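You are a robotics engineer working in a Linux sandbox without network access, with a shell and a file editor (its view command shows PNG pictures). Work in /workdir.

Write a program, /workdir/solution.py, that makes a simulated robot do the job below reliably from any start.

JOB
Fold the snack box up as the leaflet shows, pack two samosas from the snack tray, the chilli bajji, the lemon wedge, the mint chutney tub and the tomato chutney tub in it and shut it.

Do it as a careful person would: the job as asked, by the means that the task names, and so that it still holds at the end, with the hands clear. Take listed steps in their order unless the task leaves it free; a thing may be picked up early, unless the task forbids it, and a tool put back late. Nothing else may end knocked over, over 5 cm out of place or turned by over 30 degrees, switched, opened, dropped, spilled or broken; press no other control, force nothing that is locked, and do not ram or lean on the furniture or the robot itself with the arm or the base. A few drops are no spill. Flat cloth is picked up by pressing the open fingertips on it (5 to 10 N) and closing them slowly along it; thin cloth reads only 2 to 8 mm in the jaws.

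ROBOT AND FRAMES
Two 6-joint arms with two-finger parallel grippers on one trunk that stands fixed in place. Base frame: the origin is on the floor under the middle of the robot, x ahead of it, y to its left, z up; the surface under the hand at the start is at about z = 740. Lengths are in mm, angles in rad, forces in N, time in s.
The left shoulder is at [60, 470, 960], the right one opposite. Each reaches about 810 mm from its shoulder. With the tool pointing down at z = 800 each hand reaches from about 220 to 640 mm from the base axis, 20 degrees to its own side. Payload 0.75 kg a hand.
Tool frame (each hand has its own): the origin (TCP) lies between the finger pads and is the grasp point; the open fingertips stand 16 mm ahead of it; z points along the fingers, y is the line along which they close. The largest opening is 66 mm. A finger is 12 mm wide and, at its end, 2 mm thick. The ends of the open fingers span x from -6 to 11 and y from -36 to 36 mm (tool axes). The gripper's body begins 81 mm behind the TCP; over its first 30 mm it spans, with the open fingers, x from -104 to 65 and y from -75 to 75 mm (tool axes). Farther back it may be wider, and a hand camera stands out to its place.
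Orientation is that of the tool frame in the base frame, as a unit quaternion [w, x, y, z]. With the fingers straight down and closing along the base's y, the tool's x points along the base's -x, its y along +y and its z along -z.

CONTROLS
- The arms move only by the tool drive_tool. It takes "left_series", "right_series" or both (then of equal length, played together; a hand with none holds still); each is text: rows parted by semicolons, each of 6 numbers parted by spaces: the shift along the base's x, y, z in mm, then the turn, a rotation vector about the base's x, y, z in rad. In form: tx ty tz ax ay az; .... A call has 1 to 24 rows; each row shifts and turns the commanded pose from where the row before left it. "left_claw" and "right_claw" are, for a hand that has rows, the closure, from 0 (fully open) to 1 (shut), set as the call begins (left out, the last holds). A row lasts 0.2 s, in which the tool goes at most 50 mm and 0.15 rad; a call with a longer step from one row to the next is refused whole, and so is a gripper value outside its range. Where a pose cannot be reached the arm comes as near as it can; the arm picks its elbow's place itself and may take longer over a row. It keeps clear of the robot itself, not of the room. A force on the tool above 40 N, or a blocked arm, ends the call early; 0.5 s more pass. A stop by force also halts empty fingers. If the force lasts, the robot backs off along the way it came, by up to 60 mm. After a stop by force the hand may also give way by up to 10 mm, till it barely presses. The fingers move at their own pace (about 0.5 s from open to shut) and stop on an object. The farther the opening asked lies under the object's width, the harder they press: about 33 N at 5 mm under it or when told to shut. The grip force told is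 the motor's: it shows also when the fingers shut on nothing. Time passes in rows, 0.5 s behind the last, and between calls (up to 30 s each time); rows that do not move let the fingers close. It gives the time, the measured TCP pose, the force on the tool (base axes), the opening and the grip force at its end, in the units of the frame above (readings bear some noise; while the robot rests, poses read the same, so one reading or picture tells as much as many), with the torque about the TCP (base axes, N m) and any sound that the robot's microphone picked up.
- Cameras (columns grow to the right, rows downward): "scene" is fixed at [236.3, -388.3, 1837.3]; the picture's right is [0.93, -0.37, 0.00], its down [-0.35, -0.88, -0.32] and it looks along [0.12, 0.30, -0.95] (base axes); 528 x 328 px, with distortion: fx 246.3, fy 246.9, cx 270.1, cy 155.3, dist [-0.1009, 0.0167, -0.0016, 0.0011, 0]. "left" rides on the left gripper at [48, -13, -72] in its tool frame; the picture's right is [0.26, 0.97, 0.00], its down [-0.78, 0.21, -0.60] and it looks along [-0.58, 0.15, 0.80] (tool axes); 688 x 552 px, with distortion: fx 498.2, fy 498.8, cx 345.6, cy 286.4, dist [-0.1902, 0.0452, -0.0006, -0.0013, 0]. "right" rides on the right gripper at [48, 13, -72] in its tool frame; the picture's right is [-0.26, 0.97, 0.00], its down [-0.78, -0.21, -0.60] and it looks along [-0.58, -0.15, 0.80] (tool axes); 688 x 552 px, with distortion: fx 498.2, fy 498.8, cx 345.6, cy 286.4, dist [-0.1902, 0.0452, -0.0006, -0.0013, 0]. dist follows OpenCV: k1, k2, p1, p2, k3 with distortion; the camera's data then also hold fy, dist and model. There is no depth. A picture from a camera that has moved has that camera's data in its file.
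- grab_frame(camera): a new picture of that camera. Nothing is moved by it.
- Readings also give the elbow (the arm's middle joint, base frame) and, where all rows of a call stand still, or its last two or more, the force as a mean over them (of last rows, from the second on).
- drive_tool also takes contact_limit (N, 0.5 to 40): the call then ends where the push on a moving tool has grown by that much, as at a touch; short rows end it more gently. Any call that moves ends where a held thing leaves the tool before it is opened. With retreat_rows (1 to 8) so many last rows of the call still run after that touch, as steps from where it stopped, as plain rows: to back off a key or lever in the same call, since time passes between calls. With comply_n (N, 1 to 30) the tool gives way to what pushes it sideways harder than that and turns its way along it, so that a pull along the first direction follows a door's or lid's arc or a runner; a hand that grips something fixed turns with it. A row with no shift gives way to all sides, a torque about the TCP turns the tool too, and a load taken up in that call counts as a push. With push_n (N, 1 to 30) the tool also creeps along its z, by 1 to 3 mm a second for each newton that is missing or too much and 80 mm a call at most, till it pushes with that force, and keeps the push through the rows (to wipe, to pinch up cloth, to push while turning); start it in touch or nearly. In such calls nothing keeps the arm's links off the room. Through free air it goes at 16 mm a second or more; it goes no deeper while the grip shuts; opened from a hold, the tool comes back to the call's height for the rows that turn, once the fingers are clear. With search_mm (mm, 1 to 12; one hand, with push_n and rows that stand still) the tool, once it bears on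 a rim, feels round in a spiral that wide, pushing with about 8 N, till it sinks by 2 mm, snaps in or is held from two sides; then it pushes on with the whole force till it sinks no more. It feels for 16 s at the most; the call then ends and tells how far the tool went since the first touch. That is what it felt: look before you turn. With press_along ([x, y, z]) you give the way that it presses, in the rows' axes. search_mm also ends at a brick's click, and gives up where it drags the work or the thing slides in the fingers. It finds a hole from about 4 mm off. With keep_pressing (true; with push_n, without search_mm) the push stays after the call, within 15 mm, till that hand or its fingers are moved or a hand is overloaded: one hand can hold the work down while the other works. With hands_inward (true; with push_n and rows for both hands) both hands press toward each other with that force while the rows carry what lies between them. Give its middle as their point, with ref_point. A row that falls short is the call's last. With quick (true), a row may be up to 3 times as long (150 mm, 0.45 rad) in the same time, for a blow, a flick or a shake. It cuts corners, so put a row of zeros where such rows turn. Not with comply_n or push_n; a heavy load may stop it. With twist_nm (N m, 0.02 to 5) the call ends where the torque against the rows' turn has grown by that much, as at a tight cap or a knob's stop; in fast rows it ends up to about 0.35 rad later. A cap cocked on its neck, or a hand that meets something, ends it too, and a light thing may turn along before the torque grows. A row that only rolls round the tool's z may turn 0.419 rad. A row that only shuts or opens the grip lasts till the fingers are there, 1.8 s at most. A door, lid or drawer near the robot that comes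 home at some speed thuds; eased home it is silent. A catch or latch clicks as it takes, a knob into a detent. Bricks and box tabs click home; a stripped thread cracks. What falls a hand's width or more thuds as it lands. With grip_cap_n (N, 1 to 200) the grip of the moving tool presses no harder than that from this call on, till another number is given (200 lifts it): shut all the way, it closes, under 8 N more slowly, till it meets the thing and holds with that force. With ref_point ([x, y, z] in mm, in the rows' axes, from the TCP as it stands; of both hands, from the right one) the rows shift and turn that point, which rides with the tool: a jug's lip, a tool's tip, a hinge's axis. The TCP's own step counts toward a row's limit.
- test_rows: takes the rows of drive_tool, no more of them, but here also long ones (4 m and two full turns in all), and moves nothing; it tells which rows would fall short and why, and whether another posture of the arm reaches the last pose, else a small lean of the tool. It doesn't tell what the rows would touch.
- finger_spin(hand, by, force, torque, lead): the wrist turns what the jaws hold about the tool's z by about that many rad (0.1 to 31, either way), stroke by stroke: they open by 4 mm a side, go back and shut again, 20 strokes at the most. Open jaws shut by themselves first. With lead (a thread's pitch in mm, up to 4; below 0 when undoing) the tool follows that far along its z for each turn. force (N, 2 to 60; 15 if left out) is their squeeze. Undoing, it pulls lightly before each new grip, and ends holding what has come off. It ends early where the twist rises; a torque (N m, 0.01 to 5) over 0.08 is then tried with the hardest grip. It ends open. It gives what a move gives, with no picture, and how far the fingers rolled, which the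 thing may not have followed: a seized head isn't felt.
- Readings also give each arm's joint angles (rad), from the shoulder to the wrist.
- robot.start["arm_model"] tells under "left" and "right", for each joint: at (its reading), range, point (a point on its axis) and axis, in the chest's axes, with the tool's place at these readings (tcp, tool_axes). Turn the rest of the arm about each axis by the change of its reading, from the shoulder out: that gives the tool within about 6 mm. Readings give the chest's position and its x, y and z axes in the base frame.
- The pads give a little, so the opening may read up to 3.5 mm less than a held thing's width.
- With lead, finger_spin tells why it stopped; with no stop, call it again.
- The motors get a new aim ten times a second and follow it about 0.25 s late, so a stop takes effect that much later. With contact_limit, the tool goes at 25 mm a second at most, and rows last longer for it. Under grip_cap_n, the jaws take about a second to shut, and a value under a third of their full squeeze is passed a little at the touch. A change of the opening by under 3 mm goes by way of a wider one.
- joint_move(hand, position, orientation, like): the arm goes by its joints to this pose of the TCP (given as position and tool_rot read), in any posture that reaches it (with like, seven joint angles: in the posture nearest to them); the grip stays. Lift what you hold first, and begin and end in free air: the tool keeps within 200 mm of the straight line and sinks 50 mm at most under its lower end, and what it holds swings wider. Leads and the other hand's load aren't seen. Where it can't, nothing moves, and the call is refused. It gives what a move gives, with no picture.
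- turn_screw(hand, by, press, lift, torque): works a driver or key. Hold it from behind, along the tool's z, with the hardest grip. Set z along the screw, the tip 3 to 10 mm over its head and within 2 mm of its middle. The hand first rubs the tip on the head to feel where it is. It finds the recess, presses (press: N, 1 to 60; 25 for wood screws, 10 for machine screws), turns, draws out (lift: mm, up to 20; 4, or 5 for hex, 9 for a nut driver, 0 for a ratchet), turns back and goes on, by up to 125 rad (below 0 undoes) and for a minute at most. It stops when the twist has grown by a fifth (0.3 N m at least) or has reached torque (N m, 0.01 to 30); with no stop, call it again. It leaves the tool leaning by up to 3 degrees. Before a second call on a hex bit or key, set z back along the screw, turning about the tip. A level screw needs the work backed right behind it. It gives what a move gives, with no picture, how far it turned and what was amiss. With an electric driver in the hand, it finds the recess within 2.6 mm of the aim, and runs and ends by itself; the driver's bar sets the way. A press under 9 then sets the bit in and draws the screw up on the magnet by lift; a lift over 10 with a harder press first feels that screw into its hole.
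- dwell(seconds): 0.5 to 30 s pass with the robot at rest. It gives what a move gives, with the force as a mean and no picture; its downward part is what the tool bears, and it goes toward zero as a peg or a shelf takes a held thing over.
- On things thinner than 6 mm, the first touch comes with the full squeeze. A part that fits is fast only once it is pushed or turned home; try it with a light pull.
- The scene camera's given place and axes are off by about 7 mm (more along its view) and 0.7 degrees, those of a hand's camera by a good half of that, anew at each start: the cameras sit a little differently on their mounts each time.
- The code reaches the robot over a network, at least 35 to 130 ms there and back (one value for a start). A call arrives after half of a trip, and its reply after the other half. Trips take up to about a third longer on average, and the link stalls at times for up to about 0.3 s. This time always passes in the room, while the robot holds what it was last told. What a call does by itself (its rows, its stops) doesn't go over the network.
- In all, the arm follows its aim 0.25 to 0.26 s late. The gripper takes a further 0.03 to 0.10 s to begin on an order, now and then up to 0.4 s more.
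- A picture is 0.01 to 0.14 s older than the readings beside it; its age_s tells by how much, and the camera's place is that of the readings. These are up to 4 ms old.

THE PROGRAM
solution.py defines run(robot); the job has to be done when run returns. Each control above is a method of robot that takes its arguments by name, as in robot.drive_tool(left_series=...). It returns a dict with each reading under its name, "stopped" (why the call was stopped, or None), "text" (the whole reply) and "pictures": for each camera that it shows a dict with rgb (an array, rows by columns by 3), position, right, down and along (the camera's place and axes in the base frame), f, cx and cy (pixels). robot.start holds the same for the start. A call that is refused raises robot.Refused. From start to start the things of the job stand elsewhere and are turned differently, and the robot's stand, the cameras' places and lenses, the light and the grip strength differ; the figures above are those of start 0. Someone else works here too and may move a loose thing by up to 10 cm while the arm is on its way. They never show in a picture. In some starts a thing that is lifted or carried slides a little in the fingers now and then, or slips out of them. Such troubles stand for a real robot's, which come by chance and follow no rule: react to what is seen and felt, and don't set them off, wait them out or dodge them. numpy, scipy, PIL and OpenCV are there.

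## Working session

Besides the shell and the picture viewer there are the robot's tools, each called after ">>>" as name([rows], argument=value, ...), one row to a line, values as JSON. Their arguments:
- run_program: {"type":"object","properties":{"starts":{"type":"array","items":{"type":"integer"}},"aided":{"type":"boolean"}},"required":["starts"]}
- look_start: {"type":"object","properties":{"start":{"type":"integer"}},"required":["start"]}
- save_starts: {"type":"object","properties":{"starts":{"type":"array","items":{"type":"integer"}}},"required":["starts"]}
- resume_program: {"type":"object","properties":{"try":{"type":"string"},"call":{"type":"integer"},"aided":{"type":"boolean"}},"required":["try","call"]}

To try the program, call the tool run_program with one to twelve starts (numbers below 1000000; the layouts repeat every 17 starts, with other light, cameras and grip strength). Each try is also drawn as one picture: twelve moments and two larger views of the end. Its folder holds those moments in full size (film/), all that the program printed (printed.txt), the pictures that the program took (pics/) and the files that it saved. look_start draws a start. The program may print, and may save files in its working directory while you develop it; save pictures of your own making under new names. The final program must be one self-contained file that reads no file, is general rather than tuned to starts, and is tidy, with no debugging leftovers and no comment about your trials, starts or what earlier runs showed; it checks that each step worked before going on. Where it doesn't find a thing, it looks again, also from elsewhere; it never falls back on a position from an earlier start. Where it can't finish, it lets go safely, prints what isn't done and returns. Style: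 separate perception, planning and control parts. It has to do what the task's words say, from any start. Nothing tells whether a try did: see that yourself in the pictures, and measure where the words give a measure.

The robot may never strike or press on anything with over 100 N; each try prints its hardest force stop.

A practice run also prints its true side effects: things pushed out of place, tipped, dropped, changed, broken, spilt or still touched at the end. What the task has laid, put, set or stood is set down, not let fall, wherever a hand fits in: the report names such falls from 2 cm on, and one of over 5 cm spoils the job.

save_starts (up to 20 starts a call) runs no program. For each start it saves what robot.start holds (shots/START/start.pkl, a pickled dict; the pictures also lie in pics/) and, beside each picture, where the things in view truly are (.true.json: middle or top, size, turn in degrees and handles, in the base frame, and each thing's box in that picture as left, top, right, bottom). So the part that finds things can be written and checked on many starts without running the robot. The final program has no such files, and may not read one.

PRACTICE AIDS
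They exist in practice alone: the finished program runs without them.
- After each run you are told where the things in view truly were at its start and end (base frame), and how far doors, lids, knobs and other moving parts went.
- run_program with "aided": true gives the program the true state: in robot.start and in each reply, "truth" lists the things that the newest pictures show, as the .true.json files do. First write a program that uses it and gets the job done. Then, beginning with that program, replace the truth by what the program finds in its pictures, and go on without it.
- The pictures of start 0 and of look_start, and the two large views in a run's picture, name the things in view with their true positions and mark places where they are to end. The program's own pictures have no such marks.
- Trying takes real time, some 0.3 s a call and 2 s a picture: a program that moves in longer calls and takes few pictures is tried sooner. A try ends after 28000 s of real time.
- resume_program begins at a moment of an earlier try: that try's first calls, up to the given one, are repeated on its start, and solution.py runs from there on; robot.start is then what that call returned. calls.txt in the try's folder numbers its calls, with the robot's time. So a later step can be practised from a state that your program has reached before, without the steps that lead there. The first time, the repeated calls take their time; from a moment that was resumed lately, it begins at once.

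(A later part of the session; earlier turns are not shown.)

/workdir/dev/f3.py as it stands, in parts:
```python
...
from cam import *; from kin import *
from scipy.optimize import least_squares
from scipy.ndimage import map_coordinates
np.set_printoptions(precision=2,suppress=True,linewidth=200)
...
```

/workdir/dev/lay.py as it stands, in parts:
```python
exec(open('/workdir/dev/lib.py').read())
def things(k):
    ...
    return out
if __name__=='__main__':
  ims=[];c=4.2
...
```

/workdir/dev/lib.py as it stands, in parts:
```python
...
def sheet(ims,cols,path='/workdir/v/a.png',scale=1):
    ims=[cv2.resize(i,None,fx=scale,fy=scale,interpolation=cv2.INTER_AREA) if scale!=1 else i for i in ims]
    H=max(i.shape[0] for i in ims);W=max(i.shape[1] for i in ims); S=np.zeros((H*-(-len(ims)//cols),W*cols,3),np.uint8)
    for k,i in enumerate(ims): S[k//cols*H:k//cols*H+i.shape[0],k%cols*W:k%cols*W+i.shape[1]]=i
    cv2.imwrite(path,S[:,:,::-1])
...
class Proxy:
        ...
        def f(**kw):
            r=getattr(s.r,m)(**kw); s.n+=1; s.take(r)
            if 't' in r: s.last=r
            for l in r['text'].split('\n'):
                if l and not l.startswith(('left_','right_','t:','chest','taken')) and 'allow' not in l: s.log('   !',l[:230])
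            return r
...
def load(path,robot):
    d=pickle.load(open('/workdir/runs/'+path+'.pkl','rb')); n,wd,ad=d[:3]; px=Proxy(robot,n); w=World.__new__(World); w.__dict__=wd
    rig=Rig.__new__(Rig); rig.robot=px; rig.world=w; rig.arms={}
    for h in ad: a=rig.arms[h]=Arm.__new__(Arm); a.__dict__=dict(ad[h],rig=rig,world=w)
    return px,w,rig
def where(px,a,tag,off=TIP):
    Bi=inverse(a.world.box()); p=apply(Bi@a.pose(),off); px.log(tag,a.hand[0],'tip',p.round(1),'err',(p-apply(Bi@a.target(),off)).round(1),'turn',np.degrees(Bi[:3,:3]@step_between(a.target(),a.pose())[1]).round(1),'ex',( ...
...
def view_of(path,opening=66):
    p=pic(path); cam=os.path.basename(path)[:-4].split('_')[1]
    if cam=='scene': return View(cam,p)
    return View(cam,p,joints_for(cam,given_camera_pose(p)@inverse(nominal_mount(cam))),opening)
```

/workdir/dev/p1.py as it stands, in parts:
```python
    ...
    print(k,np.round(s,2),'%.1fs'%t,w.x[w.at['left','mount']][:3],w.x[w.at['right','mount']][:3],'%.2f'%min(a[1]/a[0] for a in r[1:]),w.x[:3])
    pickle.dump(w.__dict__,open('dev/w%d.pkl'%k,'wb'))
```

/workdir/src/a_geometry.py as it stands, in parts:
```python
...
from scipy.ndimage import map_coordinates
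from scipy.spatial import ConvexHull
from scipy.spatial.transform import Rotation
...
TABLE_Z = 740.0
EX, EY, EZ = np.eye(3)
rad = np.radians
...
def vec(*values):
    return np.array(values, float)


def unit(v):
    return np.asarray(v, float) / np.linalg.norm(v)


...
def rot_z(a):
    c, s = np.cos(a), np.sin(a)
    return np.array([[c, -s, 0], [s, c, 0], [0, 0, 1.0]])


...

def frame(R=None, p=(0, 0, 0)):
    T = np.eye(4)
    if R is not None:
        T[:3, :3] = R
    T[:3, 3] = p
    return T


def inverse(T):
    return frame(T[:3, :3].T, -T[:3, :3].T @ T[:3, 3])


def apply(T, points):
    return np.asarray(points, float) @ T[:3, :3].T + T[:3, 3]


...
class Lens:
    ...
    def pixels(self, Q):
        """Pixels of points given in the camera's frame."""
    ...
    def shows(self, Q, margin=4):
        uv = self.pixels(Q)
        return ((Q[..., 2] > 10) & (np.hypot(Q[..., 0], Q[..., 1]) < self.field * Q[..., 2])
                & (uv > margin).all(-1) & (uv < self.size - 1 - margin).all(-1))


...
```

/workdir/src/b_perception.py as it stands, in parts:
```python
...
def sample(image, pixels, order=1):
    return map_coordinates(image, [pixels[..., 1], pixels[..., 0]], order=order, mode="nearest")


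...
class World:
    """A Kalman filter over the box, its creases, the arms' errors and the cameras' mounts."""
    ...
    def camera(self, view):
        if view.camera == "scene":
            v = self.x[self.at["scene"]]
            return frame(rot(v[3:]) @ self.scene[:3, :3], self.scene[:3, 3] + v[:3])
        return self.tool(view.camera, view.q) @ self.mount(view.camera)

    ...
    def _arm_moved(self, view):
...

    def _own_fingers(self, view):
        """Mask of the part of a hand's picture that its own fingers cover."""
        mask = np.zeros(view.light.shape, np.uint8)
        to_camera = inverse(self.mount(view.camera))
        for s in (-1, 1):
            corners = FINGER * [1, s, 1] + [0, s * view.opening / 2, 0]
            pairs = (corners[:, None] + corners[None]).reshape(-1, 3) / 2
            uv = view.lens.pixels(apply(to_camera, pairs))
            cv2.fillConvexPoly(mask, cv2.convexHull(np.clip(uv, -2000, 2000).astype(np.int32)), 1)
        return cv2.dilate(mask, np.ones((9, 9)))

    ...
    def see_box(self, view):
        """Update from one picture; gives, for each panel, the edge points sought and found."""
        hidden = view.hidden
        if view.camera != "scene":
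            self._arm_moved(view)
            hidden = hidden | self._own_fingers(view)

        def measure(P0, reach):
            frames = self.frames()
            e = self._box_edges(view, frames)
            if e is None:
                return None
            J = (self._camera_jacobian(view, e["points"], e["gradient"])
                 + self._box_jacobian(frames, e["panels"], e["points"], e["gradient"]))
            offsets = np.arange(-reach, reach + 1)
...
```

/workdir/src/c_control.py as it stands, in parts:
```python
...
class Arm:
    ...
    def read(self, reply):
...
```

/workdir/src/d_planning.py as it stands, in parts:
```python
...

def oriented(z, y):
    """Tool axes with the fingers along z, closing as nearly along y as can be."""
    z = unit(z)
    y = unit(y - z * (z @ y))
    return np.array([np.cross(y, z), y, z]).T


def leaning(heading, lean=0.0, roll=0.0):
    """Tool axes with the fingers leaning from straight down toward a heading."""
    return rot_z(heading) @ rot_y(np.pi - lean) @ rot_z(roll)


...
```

View /workdir/v/a.png

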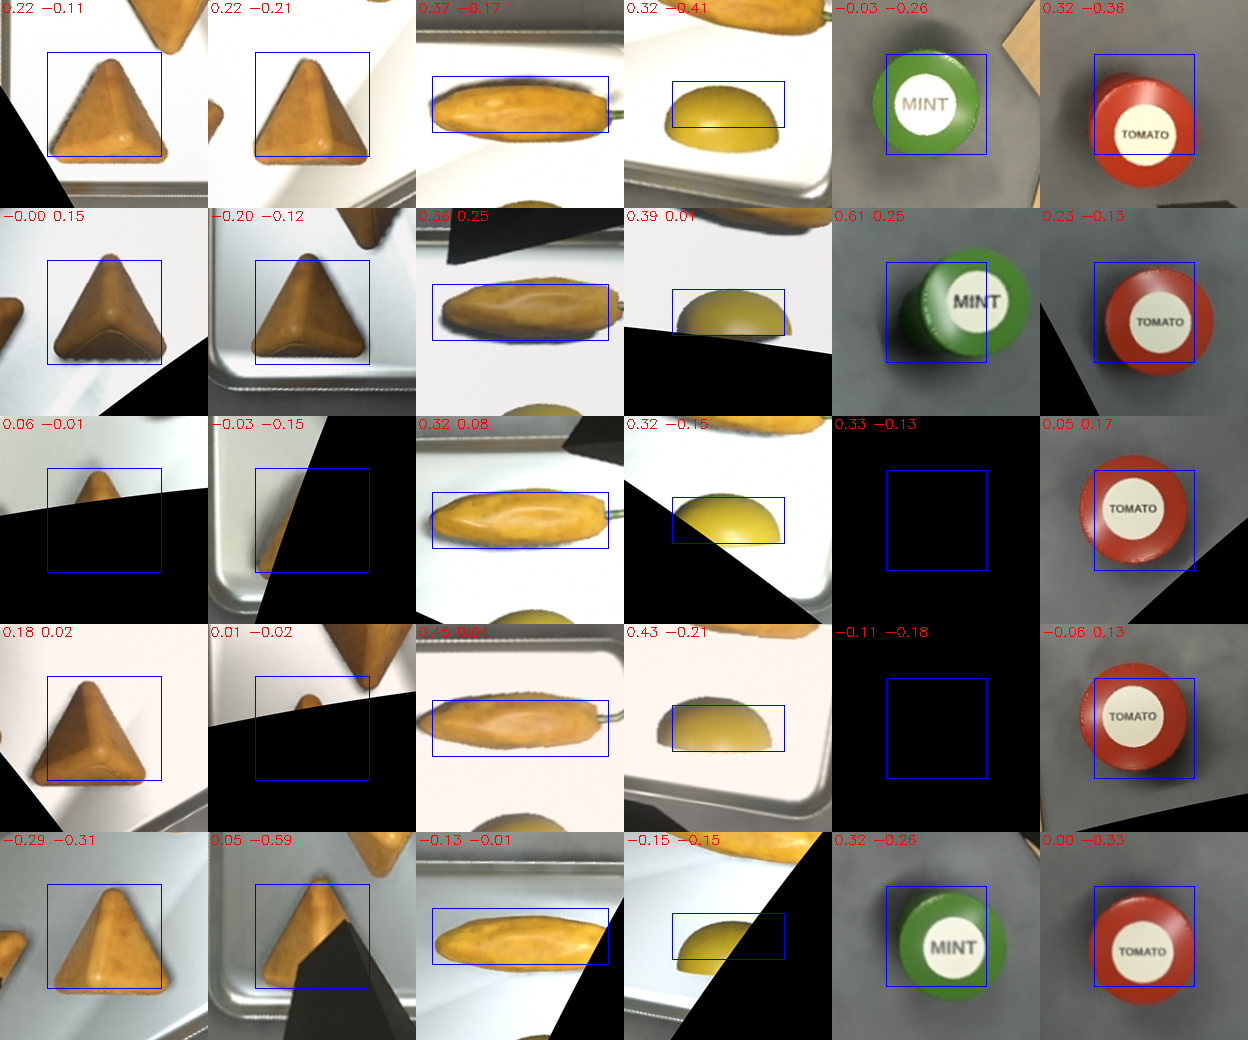

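```bash
cd /workdir; cat >> src/a_geometry.py <<'E'


# ---- the things to pack --------------------------------------------------------------
# A thing's frame has its origin under its middle; the jaws close on it along y.

def _ring(radius, z, count=24):
    turn = np.arange(count) * 2 * np.pi / count
    return np.c_[radius * np.cos(turn), radius * np.sin(turn), np.full(count, z)]


BALL = np.vstack([_ring(np.cos(a), np.sin(a), 16) for a in rad([-90, -60, -30, 0, 30, 60, 90])])


class Kind:
    """A convex shape, with where and how it is gripped."""

    def __init__(self, parts, ways, width, middle=0.0, depth=1.0):
        points = np.vstack(parts)
        self.points = points[ConvexHull(points).vertices]
        self.ways = ways                # in how many turns it looks the same (0: in all)
        self.width = width              # between the jaws
        self.grasp = vec(0, middle, depth)      # where the fingertips' middle belongs


SAMOSA, BAJJI, LEMON = "samosa", "chilli bajji", "lemon wedge"
MINT, TOMATO = "mint chutney tub", "tomato chutney tub"
TUB = Kind([_ring(21, 0), _ring(25, 25), _ring(25, 31)], 0, 50.0, depth=10.0)
KINDS = {
    SAMOSA: Kind([4.5 * BALL + corner for corner in
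                  [*_ring(28, 4.5, 3) @ rot_z(np.pi / 2).T, vec(0, 0, 32.5)]], 3, 51.0, 7.0),
    BAJJI: Kind([BALL * [r, r, 0.9 * r] + [x, 0, 12.5] for x, r in
                 ((-37, 7), (-22, 12), (0, 14), (22, 12), (37, 7))], 2, 28.0, depth=3.0),
    LEMON: Kind([BALL[(BALL[:, 1:] > -1e-6).all(1)] * [28, 23, 23] - [0, 11.5, 0]], 1, 23.0),
    MINT: TUB,
    TOMATO: TUB,
}
TRAY = vec(270, 140, 12)
LEAFLET = vec(193, 420, 265)            # a tent of card: depth, width, height


class Thing:
    def __init__(self, name, pose, misfit=0.0, whole=1.0):
        self.name, self.kind, self.pose = name, KINDS[name], pose
        self.misfit, self.whole = misfit, whole

    def place(self):
        return self.pose[:3, 3]

    def cloud(self):
        points = self.kind.points
        return apply(self.pose, points[::1 + len(points) // 40])
E
cat >> src/b_perception.py <<'E'


# ---- food, tubs, tray and leaflet ----------------------------------------------------

COMPASS = _ring(1, 0, 24)[:, :2]


def plan_view(world, view, image, height, cell, middle=(500, 0), size=(900, 1500)):
    """A map of a picture as if seen from straight above, and the places of its cells."""
    X, Y = np.meshgrid(*(np.arange(m - s / 2, m + s / 2, cell) for m, s in zip(middle, size)))
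    Q = apply(inverse(world.camera(view)), np.stack([X, Y, np.full(X.shape, height)], -1))
    uv = view.lens.pixels(Q)
    seen = view.lens.shows(Q, 1) & (sample(world.covered(view), uv, 0) == 0)
    return sample(image, uv).astype(np.float32), seen, X, Y


def best_match(evidence, X, Y, yaws, draw, half):
    """The score and the pose at which a pattern, drawn for each yaw, fits a map best."""
    best = (-np.inf, None)
    for yaw in yaws:
        template = draw(yaw).astype(np.float32)
        score = cv2.matchTemplate(evidence, template / abs(template).sum(), cv2.TM_CCORR)
        row, col = np.unravel_index(score.argmax(), score.shape)
        if score[row, col] > best[0]:
            best = score[row, col], frame(rot_z(yaw), (X[0, col + half], Y[row + half, 0], TABLE_Z))
    return best


def pattern_axes(yaw, half, cell):
    """For the cells of a square pattern, their places along and across a direction."""
    x, y = np.meshgrid(*[np.arange(-half, half + 1) * cell] * 2)
    return x * np.cos(yaw) + y * np.sin(yaw), y * np.cos(yaw) - x * np.sin(yaw)


def find_leaflet(world, view):
    """The middle of the leaflet's front foot, x pointing behind it: a long pale edge."""
    cell, half = 5.0, 52
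    blue, seen, X, Y = plan_view(world, view, np.log(view.smooth[..., 2] + 25), TABLE_Z, cell,
                                 (680, 0), (760, 1100))
    evidence = np.clip(blue - np.median(blue[seen]) - 0.15, -0.2, 0.3) * seen

    def draw(yaw):
        behind, aside = pattern_axes(yaw, half, cell)
        face = (abs(behind - 20) < 20) & (abs(aside) < LEAFLET[1] / 2)
        return 2.0 * face - ((abs(behind - 5) < 35) & (abs(aside) < LEAFLET[1] / 2 + 40))

    return best_match(evidence.astype(np.float32), X, Y, rad(np.arange(-36, 37, 3)), draw, half)[1]


def find_tray(world, views, food):
    """The tray's pose, from the outline that runs round the food."""
    cell, half, total, count = 3.0, 54, 0, 0
    middle = np.mean([thing.place()[:2] for thing in food], 0)
    for view in views:
        light, seen, X, Y = plan_view(world, view, view.light, TABLE_Z + 10, cell, middle, (420, 420))
        seen = cv2.erode(seen.astype(np.uint8), np.ones((3, 3)))
        total = total + np.clip(np.hypot(*np.gradient(light)), 0, 0.1) * seen
        count = count + seen
    evidence = ((total - 0.03 * count) / np.maximum(count, 1)).astype(np.float32)

    def draw(yaw):
        along, across = pattern_axes(yaw, half, cell)
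        beyond = np.maximum(abs(along) - TRAY[0] / 2, abs(across) - TRAY[1] / 2)
        return (abs(beyond + 3) < 4.5) - 0.7 * (abs(beyond - 9) < 4.5)

    return best_match(evidence, X, Y, rad(np.arange(0, 180, 3)), draw, half)[1]


def colour_patches(view):
    """Outlines of the strongly coloured patches in a picture, with the things they may be."""
    log = np.log(view.smooth + 12)
    red, yellow = (ratio - np.median(ratio[view.hidden == 0]) * view.mostly_table
                   for ratio in (log[..., 0] - log[..., 1], log[..., 1] - log[..., 2]))
    fried = (red > 0.02) & (red < 0.55)
    masks = [((MINT,), (red < -0.17) & (yellow > 0.3)), ((TOMATO,), red > 0.62)]
    masks += [((SAMOSA, BAJJI, LEMON), fried & (red + yellow > least)) for least in (0.48, 0.62, 0.8)]
    for names, mask in masks:
        mask = cv2.morphologyEx(mask.astype(np.uint8), cv2.MORPH_OPEN, np.ones((3, 3)))
        _, labels = cv2.connectedComponents(mask)
        for outline in cv2.findContours(mask, cv2.RETR_EXTERNAL, cv2.CHAIN_APPROX_NONE)[0]:
            if len(outline) > 40:
                patch = labels == labels[outline[0, 0, 1], outline[0, 0, 0]]
                if LEMON not in names:
                    yield names, outline[:, 0]
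                elif np.median(red[patch] - 0.03 * yellow[patch]) < 0.17:
                    yield (LEMON,), outline[:, 0]
                else:
                    yield (SAMOSA, BAJJI), outline[:, 0]


def fit_thing(name, C, rays, hidden):
    """Lay a thing's shape on an outline, given as rays from the camera at C; some are hidden."""
    kind, foot = KINDS[name], TABLE_Z + (0 if KINDS[name] is TUB else 3.5)
    sight = unit(rays.mean(0))
    if sight[2] > -0.4:
        return None
    distance = (foot + 12 - C[2, 3]) / sight[2]
    middle, facing = C[:3, 3] + sight * distance, oriented(sight, EY)

    def reach(directions):
        local = directions @ facing
        return distance * (local[:, :2] / local[:, 2:]) @ COMPASS.T

    extent = reach(rays)
    shown = extent[~hidden].max(0, initial=-1e3) > extent.max(0) - 0.3
    shown &= extent[hidden].max(0, initial=-1e3) < extent.max(0) - 1.5
    if shown.mean() < 0.5 or not 14 < extent.max() < 62:
        return None

    def pose(v):
        return frame(rot_z(v[2]), (v[0], v[1], foot))

    def misses(v):
        miss = reach(apply(pose(v), kind.points) - C[:3, 3]).max(0) + v[3] - extent.max(0)
        return np.r_[np.where(shown, miss, np.minimum(miss, 0)), 2.5 * v[3]]

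    yaws = np.arange(0, 2 * np.pi / kind.ways, 0.26) if kind.ways else [0.0]
    first = sorted((vec(*middle[:2], yaw, 0) for yaw in yaws), key=lambda v: misses(v).std())[:3]
    fit = min((least_squares(misses, v, x_scale=[1, 1, 0.03, 1], diff_step=1e-4, max_nfev=12)
               for v in first), key=lambda f: f.cost)
    return Thing(name, pose(fit.x), np.sqrt(2 * fit.cost / shown.sum()), shown.mean())


def find_things(world, view):
    """The food and the tubs that a hand's picture shows."""
    C = world.camera(view)
    blocked = cv2.dilate(world.covered(view), np.ones((5, 5)))
    blocked[:3] = blocked[-3:] = blocked[:, :3] = blocked[:, -3:] = 1
    fits = []
    for names, outline in colour_patches(view):
        rays, hidden = view.lens.rays(outline) @ C[:3, :3].T, blocked[outline[:, 1], outline[:, 0]] > 0
        fits += [fit_thing(name, C, rays, hidden) for name in names]
    things = []
    for thing in sorted(filter(None, fits), key=lambda t: (t.misfit + 0.3) / t.whole ** 2):
        if thing.misfit < 2.3 and all(np.linalg.norm(thing.place() - t.place()) > 24 for t in things):
            things.append(thing)
    return things
E
python3 - <<'E'
s=open('/workdir/src/b_perception.py').read()
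s=s.replace('''    def _own_fingers(self, view):
        """Mask of the part of a hand's picture that its own fingers cover."""
        mask = np.zeros(view.light.shape, np.uint8)
''','''    def covered(self, view):
        """Mask of the part of a picture that the robot itself covers."""
        if view.camera == "scene":
            return view.hidden
        mask = np.zeros(view.light.shape, np.uint8)
''')
s=s.replace('''        hidden = view.hidden
        if view.camera != "scene":
            self._arm_moved(view)
            hidden = hidden | self._own_fingers(view)
''','''        hidden = view.hidden | self.covered(view)
        if view.camera != "scene":
            self._arm_moved(view)
''')
s=s.replace(" * view.mostly_table","")
open('/workdir/src/b_perception.py','w').write(s)
d=open('/workdir/src/d_planning.py').read(); a=open('/workdir/src/a_geometry.py').read()
i=d.index("def oriented("); j=d.index("def leaning("); blk=d[i:j]
d=d.replace(blk,''); a=a.replace("def frame(",blk+"def frame(").replace("from scipy.spatial import ConvexHull","from scipy.optimize import least_squares\nfrom scipy.spatial import ConvexHull")
open('/workdir/src/d_planning.py','w').write(d); open('/workdir/src/a_geometry.py','w').write(a)
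E
cat > dev/p2.py <<'E'
exec(open('/workdir/dev/lib.py').read()); exec(open('dev/lay.py').read().split("if __name__")[0])
ims=[]
for k in (0,1,2,3,4,5,6,7,9,10,14,16):
    w=World.__new__(World); w.__dict__=pickle.load(open('dev/w%d.pkl'%k,'rb')); t=things(k); V=[view_of(f) for f in sorted(glob.glob('runs/041_start%d/pics/*.png'%k))][3:]
    out=[]; food=[]; t0=time.time()
    for v in V[:2]+V[-2:]:
        T=find_things(w,v)
        for th in T:
            c=min((np.linalg.norm(apply(th.pose,th.kind.grasp)[:2]-a['centre'][:2]),n) for n,a in t.items() if n.startswith(th.name))
            out.append('%s %.0f %.1f%s'%(th.name[:3],c[0],th.misfit,'' if th.whole==1 else '/%.1f'%th.whole))
            if th.kind is not TUB and c[0]<20 and all(np.linalg.norm(th.place()-f.place())>25 for f in food): food.append(th)
        out.append('|')
    t1=time.time(); tr=find_tray(w,[V[0],V[-2]],food); lf=find_leaflet(w,V[2])
    print(k,' '.join(out),'%.1f %.1fs'%(t1-t0,time.time()-t1))
    im,seen,X,Y=plan_view(w,V[2],V[2].light,740,4.5); im=np.repeat(np.clip((im-4)*150,0,255).astype(np.uint8)[...,None],3,2).copy(); px=lambda P:np.round((P[:,:2]-[X[0,0],Y[0,0]])/4.5).astype(np.int32)
    cv2.polylines(im,[px(apply(tr,vec((135,70,0),(135,-70,0),(-135,-70,0),(-135,70,0))))],True,(255,0,0)); cv2.polylines(im,[px(apply(lf,vec((0,210,0),(0,-210,0),(193,-210,0),(193,210,0))))],True,(0,0,255))
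    ims.append(np.ascontiguousarray(im.transpose(1,0,2)[::-1,::-1]))
sheet(ims,4)
E
python3 dev/p2.py
```

```text
0 sam 14 0.5 lem 4 0.6 chi 4 0.8 sam 3 1.1 | min 8 0.9 tom 10 1.2 | sam 14 0.5 lem 4 0.5 sam 3 0.7 chi 4 0.7 | min 8 0.3 tom 9 1.0 | 0.4 0.1s
1 sam 16 0.5 lem 4 0.6 sam 12 0.8 chi 7 0.9 | min 1 0.9 tom 1 0.9 | sam 16 0.4 sam 13 0.2/0.5 chi 6 0.5/0.5 | min 2 0.8 tom 2 0.9 | 0.5 0.1s
2 chi 12 0.6 sam 16 0.6 sam 15 0.7 lem 13 0.4/0.6 | min 10 1.1 tom 10 1.3 | sam 16 0.5 sam 15 0.6 chi 11 0.7 lem 9 0.7 chi 424 1.7/0.5 | min 11 0.6/0.8 tom 11 1.3 | 0.4 0.1s
3 sam 15 0.6 sam 15 0.8 chi 4 0.9 lem 3 1.5 | tom 7 1.0 | chi 3 0.7 lem 3 0.3/0.6 | tom 6 0.3 | 0.4 0.1s
4 sam 11 0.5 lem 5 0.6 sam 4 0.9 chi 10 0.4/0.5 | min 5 0.9 tom 6 1.1 | sam 12 0.4 lem 4 0.4 sam 4 0.8 chi 7 0.9 | min 5 0.8 tom 6 1.0 | 0.5 0.1s
5 lem 9 0.4 sam 9 0.7 sam 8 0.9 chi 11 0.9 | min 2 0.9 | lem 8 0.4 sam 8 0.6 sam 7 0.8 chi 10 0.9 | min 3 0.7 | 0.5 0.1s
6 chi 8 1.3 lem 4 1.8 sam 21 2.1 | tom 5 1.0 | sam 19 0.5 chi 9 0.9 lem 5 1.7 | tom 4 0.2 | 0.4 0.1s
7 sam 16 0.9 chi 4 1.2 lem 2 1.7 sam 3 1.4/0.7 | min 8 1.2 tom 6 2.0 | chi 4 1.3 sam 17 1.5 lem 3 1.8 sam 8 1.4/0.5 chi 219 2.3/0.5 | min 7 1.1 | 0.5 0.1s
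9 lem 7 1.6 chi 5 1.6 | min 4 1.0 tom 3 1.2 | sam 8 0.6 chi 4 1.0 sam 10 1.2 lem 3 0.6/0.7 | tom 2 0.6 min 3 0.9 lem 604 2.0/0.6 | 0.5 0.1s
10 chi 3 0.5 sam 9 0.6 lem 2 0.7 sam 10 0.7 | tom 9 0.8 min 8 1.0 | sam 9 0.5 sam 9 0.6 chi 3 0.6 lem 3 0.7 | tom 8 0.5 min 7 1.1/0.8 | 0.5 0.1s
14 sam 10 0.5 sam 2 0.7 lem 3 0.7 | min 4 0.9 tom 4 1.2 | sam 10 0.5 sam 2 0.7 lem 3 0.7 | min 3 0.9 tom 4 1.2/0.7 | 0.4 0.1s
16 chi 3 0.6 sam 13 0.7 sam 13 0.8 lem 2 0.9 | min 2 0.3 tom 2 1.1 | sam 13 0.6 chi 3 0.7 lem 1 0.7 sam 13 0.4/0.7 | | 0.5 0.1s
```

View /workdir/v/a.png

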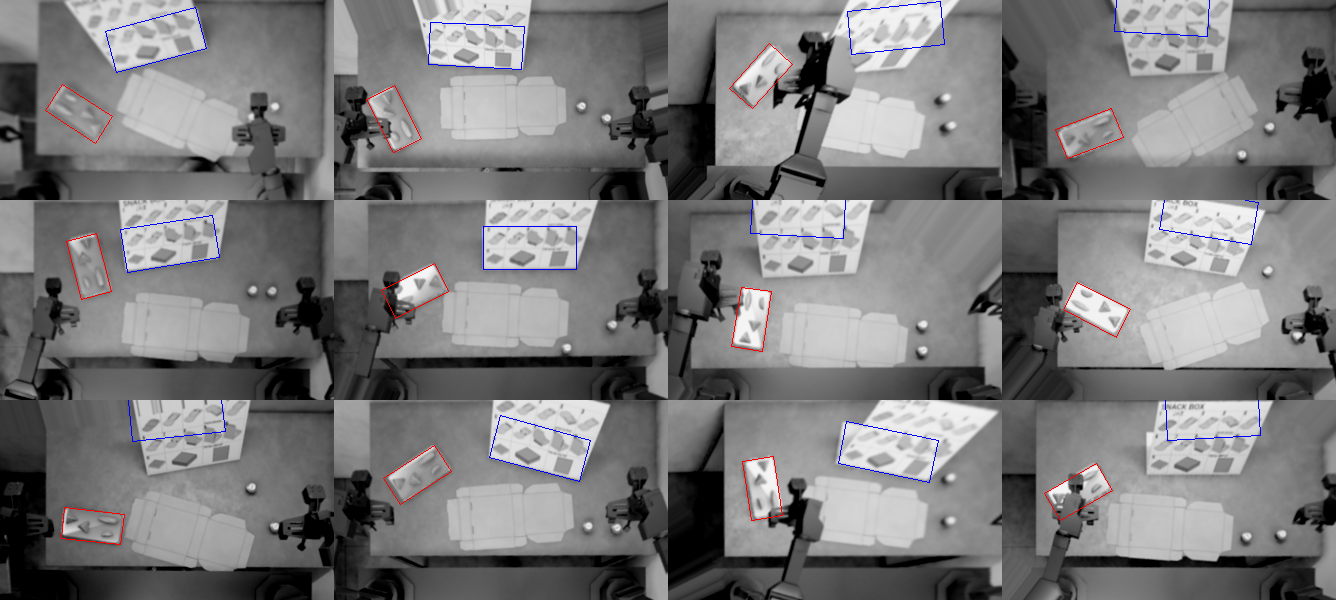

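```bash
cd /workdir; python3 - <<'E'
s=open('/workdir/src/b_perception.py').read()
i=s.index("def find_leaflet("); j=s.index("    def draw(yaw):\n        behind")
s=s[:i]+'''def find_leaflet(world, views):
    """The middle of the leaflet's front foot, x pointing behind it: a long pale edge."""
    cell, half, evidence = 5.0, 52, 0
    for view in views:
        blue, seen, X, Y = plan_view(world, view, np.log(view.smooth[..., 2] + 25), TABLE_Z, cell,
                                     (630, 0), (700, 1100))
        blue = cv2.morphologyEx(blue * (X > 580), cv2.MORPH_CLOSE, np.ones((5, 15))) + blue * (X <= 580)
        evidence = evidence + np.clip(blue - np.percentile(blue[seen], 85) + 0.25, -0.25, 0.25) * seen

'''+s[j:]
s=s.replace("for least in (0.48, 0.62, 0.8)]","for least in (0.33, 0.48, 0.63, 0.8)]").replace("2.5 * v[3]]","2 * v[3]]")
s=s.replace("((TOMATO,), red > 0.62)]","((TOMATO,), red > 0.45), ((TOMATO,), red > 0.7)]")
s=s.replace('''                if LEMON not in names:
                    yield names, outline[:, 0]
''','''                if LEMON not in names:
                    if abs(np.percentile(red[patch], 60) - 0.25) > 0.5:
                        yield names, outline[:, 0]
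''')
open('/workdir/src/b_perception.py','w').write(s)
E
sed -i "s/find_leaflet(w,V\[2\])/find_leaflet(w,[V[2],view_of('runs\/041_start%d\/pics\/000_scene.png'%k)])/; s/apply(th.pose,th.kind.grasp)\[:2\]-a\['centre'\]\[:2\]/th.place()[:2]-a['centre'][:2]+(rot_z(rad(a['yaw']))@[0,7,0])[:2]*(th.name=='samosa')/" dev/p2.py; python3 dev/p2.py; cp v/a.png v/b.png;  python3 - <<'E'
exec(open('/workdir/dev/lib.py').read())
ims=[]
for k,n in ((9,'002'),(6,'002'),(14,'002'),(7,'002')):
    v=view_of('runs/041_start%d/pics/%s_left.png'%(k,n)); im=v.rgb.copy()
    for names,o in colour_patches(v): cv2.polylines(im,[o],True,(0,0,255) if len(names)>1 else (255,0,255))
    ims.append(im)
sheet(ims,4,scale=.48)
a=cv2.imread('v/a.png');b=cv2.imread('v/b.png'); cv2.imwrite('v/a.png',np.vstack([a,b[:,:a.shape[1]]]))
E
```

```text
0 sam 4 0.4 lem 5 0.5 sam 3 0.7 chi 4 0.7 | tom 10 0.8 min 8 0.8 | sam 4 0.3 lem 4 0.4 sam 3 0.6 chi 4 0.7 chi 176 2.3/0.5 | min 8 0.3 tom 9 0.8 | 0.7 0.1s
1 sam 5 0.4 lem 4 0.5 sam 5 0.7 chi 7 0.9 | tom 1 0.7 min 1 0.8 | sam 4 0.4 sam 5 0.2/0.5 chi 6 0.5/0.5 | tom 2 0.7 min 2 0.8 | 0.7 0.1s
2 sam 9 0.5 chi 12 0.6 sam 10 0.6 lem 13 0.4/0.6 | tom 10 0.9 min 10 1.1 | sam 9 0.4 sam 9 0.6 lem 9 0.6 chi 11 0.7 chi 423 1.6/0.5 | tom 11 0.9 min 11 0.5/0.8 | 0.7 0.1s
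3 sam 3 0.3 sam 3 0.6 chi 4 0.8 lem 3 0.9 | tom 7 0.7 | chi 3 0.7 lem 3 0.3/0.6 chi 303 1.3/0.5 | tom 6 0.2 | 0.5 0.1s
4 sam 4 0.5 lem 4 0.5 sam 4 0.7 chi 10 0.4/0.5 | min 5 0.8 tom 6 0.8 chi 544 1.6/0.5 | sam 4 0.4 lem 4 0.4 sam 4 0.7 chi 7 0.9 | min 5 0.7 tom 6 0.8 | 0.6 0.1s
5 lem 9 0.4 sam 9 0.6 sam 8 0.7 chi 11 0.9 | min 2 0.9 | lem 8 0.4 sam 8 0.5 sam 7 0.7 chi 10 0.9 | min 3 0.7 chi 551 1.7/0.5 | 0.7 0.1s
6 sam 8 0.8 chi 9 0.9 lem 5 1.1 sam 7 1.1 chi 344 2.2/0.5 | tom 5 0.8 | sam 8 0.3 chi 9 0.8 lem 6 1.0 | tom 4 0.2 | 0.6 0.1s
7 sam 3 0.5 chi 5 0.8 lem 2 1.1 sam 3 0.9/0.7 | min 8 1.1 tom 7 1.3 | sam 5 0.7 chi 4 0.9 lem 3 1.1 sam 6 0.6/0.5 chi 219 2.3/0.5 | min 7 1.0 tom 8 1.1/0.5 | 0.7 0.1s
9 chi 4 1.0 sam 7 1.0 lem 7 1.1 sam 7 1.6 | min 4 1.0 tom 2 1.1 | sam 5 0.4 sam 5 0.6 chi 3 0.9 lem 4 0.6/0.7 | tom 1 0.5 min 3 0.9 lem 603 2.1/0.6 | 0.7 0.1s
10 lem 2 0.5 sam 3 0.5 chi 3 0.5 sam 2 0.6 | tom 9 0.5 min 8 0.9 | lem 3 0.5 sam 4 0.5 sam 4 0.5 chi 3 0.6 | tom 8 0.2 min 7 1.0/0.8 chi 430 2.1/0.5 | 0.7 0.1s
14 sam 3 0.3 lem 3 0.4 sam 2 0.5 chi 347 1.7 | min 4 0.8 tom 4 0.9 | sam 2 0.3 lem 2 0.4 sam 2 0.5 | min 3 0.8 tom 4 0.8/0.7 | 0.8 0.1s
16 lem 2 0.5 sam 1 0.6 chi 3 0.6 sam 1 0.6 | min 2 0.2 tom 2 1.0 | sam 1 0.6 lem 1 0.6 chi 3 0.6 sam 1 0.2/0.7 | | 0.7 0.1s
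```

View /workdir/v/a.png

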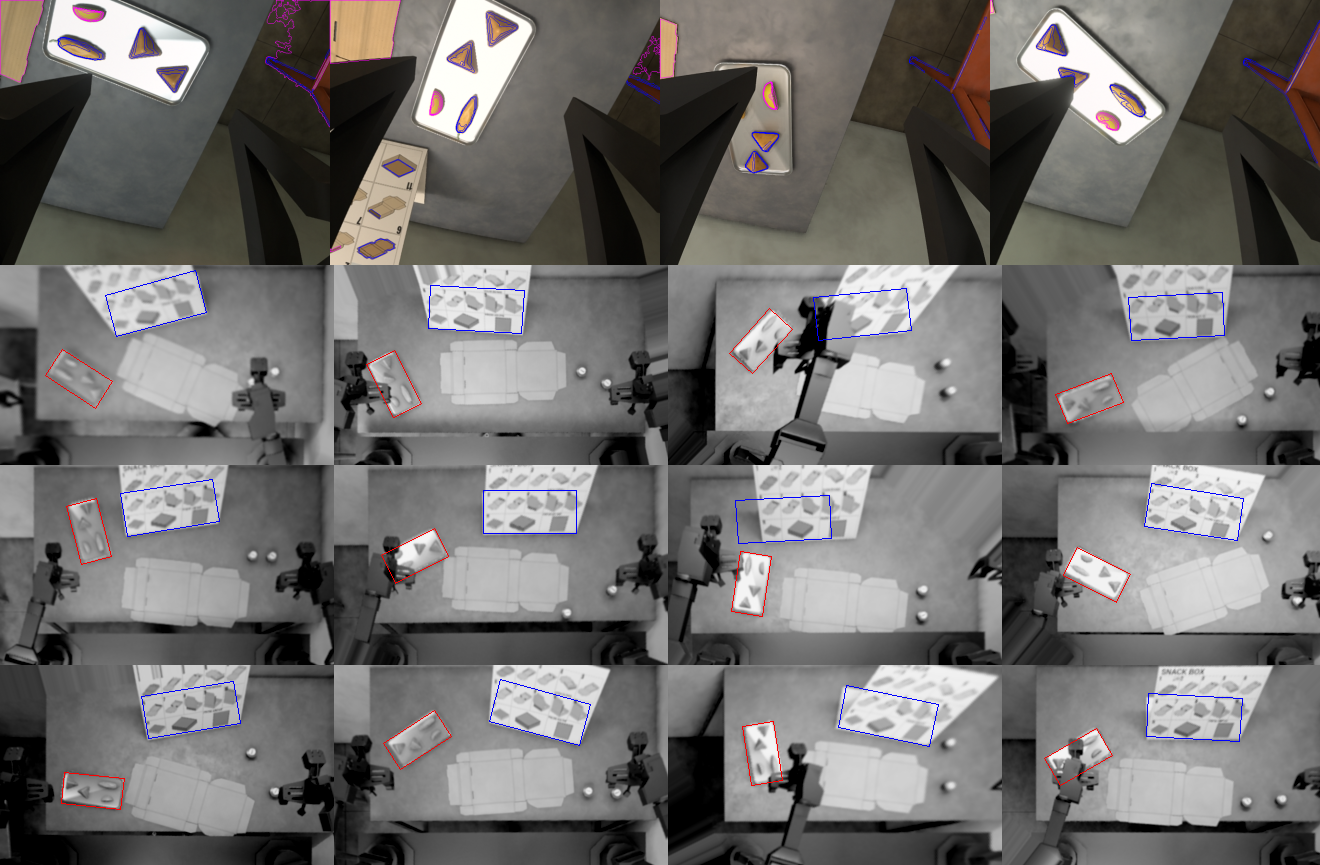

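```bash
cd /workdir; python3 - <<'E'
s=open('/workdir/src/b_perception.py').read()
s=s.replace("np.clip(blue - np.percentile(blue[seen], 85) + 0.25, -0.25, 0.25) * seen","np.clip(blue - np.median(blue[seen]) - 0.17, -0.15, 0.15) * seen")
i=s.index("def colour_patches("); j=s.index("def fit_thing(")
s=s[:i]+'''def things_coloured(red, yellow):
    """The things that have a colour, given as log red/green and log green/blue over the table's."""
    if red < -0.25:
        return [MINT]
    if red > 0.75:
        return [TOMATO]
    if red + yellow < 0.68 or yellow < 1.2 * red:
        return []
    return [LEMON] if red < 0.17 + 0.03 * yellow else [SAMOSA, BAJJI]


def colour_patches(view):
    """Outlines of the strongly coloured patches in a picture, with the things they may be."""
    log = np.log(view.smooth + 12)
    red, yellow = log[..., 0] - log[..., 1], log[..., 1] - log[..., 2]
    grey = (view.hidden == 0) & (red + yellow < 0.35)
    if grey.mean() > 0.03:
        red, yellow = red - np.median(red[grey]), yellow - np.median(yellow[grey])
    masks = [(red < -0.1) & (yellow > 0.25), red > 0.45, red > 0.7]
    masks += [(abs(red - 0.28) < 0.27) & (red + yellow > least) for least in (0.33, 0.5, 0.68, 0.82)]
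    for mask in masks:
        mask = cv2.morphologyEx(mask.astype(np.uint8), cv2.MORPH_OPEN, np.ones((3, 3)))
        _, labels = cv2.connectedComponents(mask)
        for outline in cv2.findContours(mask, cv2.RETR_EXTERNAL, cv2.CHAIN_APPROX_NONE)[0]:
            if len(outline) > 40:
                patch = labels == labels[outline[0, 0, 1], outline[0, 0, 0]]
                yield things_coloured(np.median(red[patch]), np.median(yellow[patch])), outline[:, 0]


'''+s[j:]
s=s.replace("if thing.misfit < 2.3 and","if thing.misfit < 2.0 * thing.whole and")
open('/workdir/src/b_perception.py','w').write(s)
E
python3 dev/p2.py | cut -c1-230; python3 - <<'E'
exec(open('/workdir/dev/lib.py').read())
a=cv2.imread('v/a.png'); a=cv2.resize(a,None,fx=.6,fy=.6,interpolation=cv2.INTER_AREA)
ims=[cv2.imread(f) for f in ['runs/033_start8/'+sorted(os.listdir('runs/033_start8'))[0], 'runs/037_start8/'+[f for f in sorted(os.listdir('runs/037_start8')) if f[0]=='4'][-1]]]
S=np.zeros((552+360,1376,3),np.uint8); S[:552]=np.hstack(ims); S[552:552+a.shape[0],:a.shape[1]]=a; cv2.imwrite('v/a.png',S)
E
```

```text
0 sam 4 0.3 lem 4 0.5 sam 3 0.7 chi 4 0.7 | min 8 0.7 tom 10 0.8 | sam 4 0.3 lem 4 0.4 sam 3 0.6 chi 4 0.7 | min 8 0.2 tom 9 0.8 | 0.5 0.1s
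1 sam 5 0.4 lem 4 0.5 sam 5 0.7 chi 7 0.8 | tom 1 0.7 min 1 0.7 | sam 4 0.4 sam 5 0.2/0.5 chi 6 0.5/0.5 | tom 2 0.7 min 2 0.7 | 0.5 0.1s
2 sam 9 0.5 chi 12 0.6 sam 10 0.6 lem 13 0.4/0.6 | tom 10 0.9 min 10 1.0 | sam 9 0.4 sam 9 0.6 lem 9 0.6 chi 11 0.7 | tom 11 0.9 min 11 0.6/0.7 | 0.5 0.1s
3 sam 3 0.3 sam 3 0.6 chi 4 0.8 lem 3 0.9 | tom 7 0.7 | chi 3 0.7 lem 3 0.3/0.6 | tom 6 0.1 | 0.4 0.1s
4 sam 4 0.5 lem 4 0.5 sam 4 0.7 chi 10 0.4/0.5 | min 5 0.8 tom 6 0.8 | lem 4 0.4 sam 4 0.4 sam 4 0.7 chi 7 0.9 | min 5 0.7 tom 6 0.8 | 0.5 0.1s
5 lem 9 0.5 sam 9 0.6 sam 8 0.7 chi 11 1.0 | min 2 0.8 | lem 8 0.4 sam 8 0.5 sam 7 0.7 chi 9 0.9 | min 3 0.6 | 0.5 0.1s
6 chi 9 0.9 lem 5 1.1 | tom 5 0.8 | sam 8 0.3 chi 9 0.8 lem 6 1.0 | tom 4 0.2 | 0.3 0.1s
7 sam 4 0.8 chi 5 0.8 lem 2 1.1 | min 8 0.9 tom 7 1.3 | lem 3 1.1 chi 4 1.3 | min 7 0.9 | 0.3 0.1s
9 chi 4 1.0 lem 6 1.1 | min 4 0.9 tom 2 1.1 | sam 5 0.4 chi 3 0.9 sam 5 1.1 lem 3 0.4/0.7 | tom 1 0.5 min 3 0.8 | 0.5 0.1s
10 lem 2 0.4 chi 3 0.5 sam 3 0.5 sam 3 0.7 | tom 9 0.5 min 8 0.8 | lem 3 0.5 chi 3 0.5 sam 4 0.5 sam 4 0.5 | tom 8 0.2 min 7 1.0/0.8 | 0.5 0.1s
14 sam 3 0.3 lem 3 0.5 sam 2 0.5 | min 4 0.8 tom 4 0.9 | sam 2 0.3 lem 2 0.5 sam 2 0.5 | min 3 0.7 tom 4 0.8/0.7 | 0.5 0.1s
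16 lem 2 0.5 sam 1 0.6 chi 3 0.6 sam 1 0.6 | min 2 0.1 tom 2 1.0 | sam 1 0.6 lem 1 0.6 chi 3 0.6 sam 1 0.2/0.7 | | 0.5 0.1s
```

View /workdir/v/a.png

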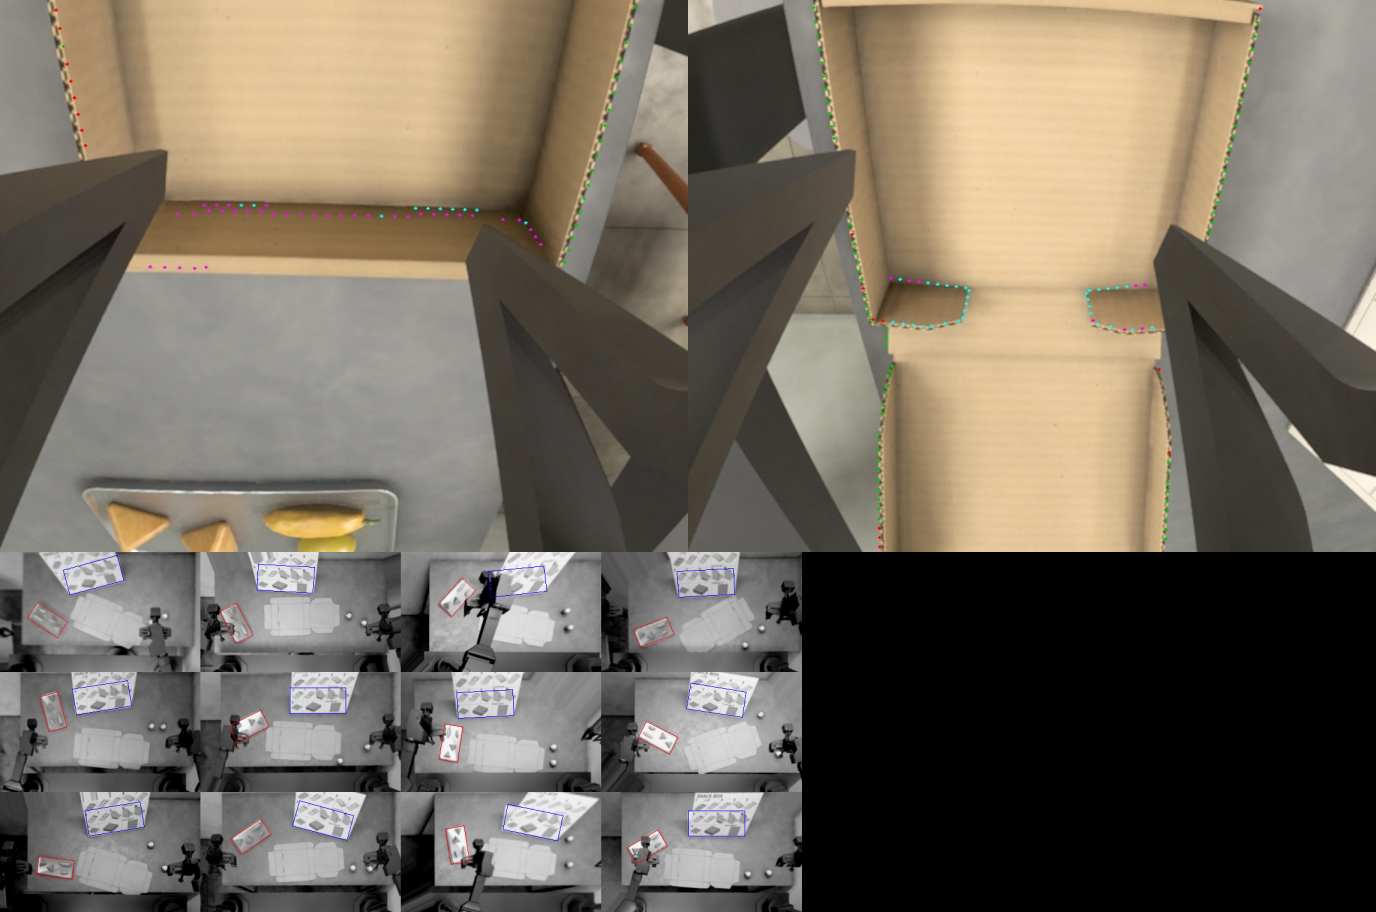

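```bash
cd /workdir; python3 - <<'E'
exec(open('/workdir/dev/lib.py').read())
for k,n in ((9,'002'),(6,'002'),(14,'002'),(7,'002'),(2,'021')):
    w=World.__new__(World); w.__dict__=pickle.load(open('dev/w%d.pkl'%k,'rb'))
    v=view_of('runs/041_start%d/pics/%s_left.png'%(k,n)); things_coloured=lambda r,y:(r,y); C=w.camera(v); o=[]
    for c,ol in colour_patches(v):
        rays=v.lens.rays(ol)@C[:3,:3].T; T=[t for t in (fit_thing(nm,C,rays,np.zeros(len(ol),bool)) for nm in (SAMOSA,BAJJI,LEMON)) if t and t.misfit<2]
        if T: t=min(T,key=lambda t:t.misfit); o.append('%s(%.0f,%.0f) %.1f [%.2f %.2f]'%(t.name[:3],*t.place()[:2],t.misfit,*c))
    print(k,'; '.join(sorted(o)))
E
```

```text
9 chi(401,263) 1.6 [0.24 0.49]; chi(401,264) 1.0 [0.24 0.46]; lem(347,266) 1.1 [0.13 0.66]; lem(347,266) 1.4 [0.13 0.69]; sam(372,365) 1.6 [0.26 0.32]; sam(412,428) 1.0 [0.27 0.33]
6 chi(329,688) 1.8 [0.62 0.49]; chi(482,390) 0.9 [0.23 0.47]; chi(483,389) 1.2 [0.23 0.48]; lem(481,332) 1.1 [0.13 0.63]; lem(482,332) 1.7 [0.14 0.67]; sam(318,403) 0.8 [0.26 0.33]; sam(318,404) 1.9 [0.27 0.38]; sam(380,362) 1.0 [0.25 0.32]
14 lem(484,333) 0.5 [0.10 0.81]; lem(484,333) 0.6 [0.12 0.94]; lem(484,333) 0.8 [0.12 1.00]; lem(484,333) 1.0 [0.13 1.03]; sam(587,340) 0.3 [0.31 0.64]; sam(587,340) 0.5 [0.31 0.64]; sam(587,340) 0.8 [0.31 0.65]; sam(587,340) 1.1 [0.31 0.66]; sam(658,323) 0.6 [0.32 0.59]; sam(658,324) 0.9 [0.32 0.60]; sam(659,324) 0.5 [0.31 0.58]
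7 chi(463,391) 0.8 [0.21 0.49]; chi(463,391) 1.0 [0.22 0.54]; chi(463,392) 1.8 [0.24 0.58]; lem(519,368) 1.1 [0.12 0.59]; lem(520,368) 1.5 [0.12 0.63]; sam(400,239) 0.5 [0.26 0.38]; sam(400,239) 0.8 [0.27 0.41]
2 chi(678,304) 0.7 [0.23 0.76]; chi(678,304) 0.7 [0.24 0.78]; chi(678,304) 0.7 [0.24 0.80]; chi(678,304) 1.0 [0.25 0.82]; lem(645,259) 0.6 [0.13 1.01]; lem(645,259) 0.7 [0.13 1.04]; lem(645,259) 0.9 [0.14 1.07]; lem(645,259) 1.0 [0.14 1.09]; sam(551,405) 0.7 [0.31 0.64]; sam(551,405) 0.8 [0.31 0.65]; sam(551,406) 0.6 [0.31 0.63]; sam(551,406) 0.6 [0.31 0.64]; sam(579,338) 1.5 [0.31 0.67]; sam(579,339) 0.7 [0.31 0.67]; sam(580,339) 0.4 [0.30 0.65]; sam(580,339) 0.5 [0.30 0.65]
```

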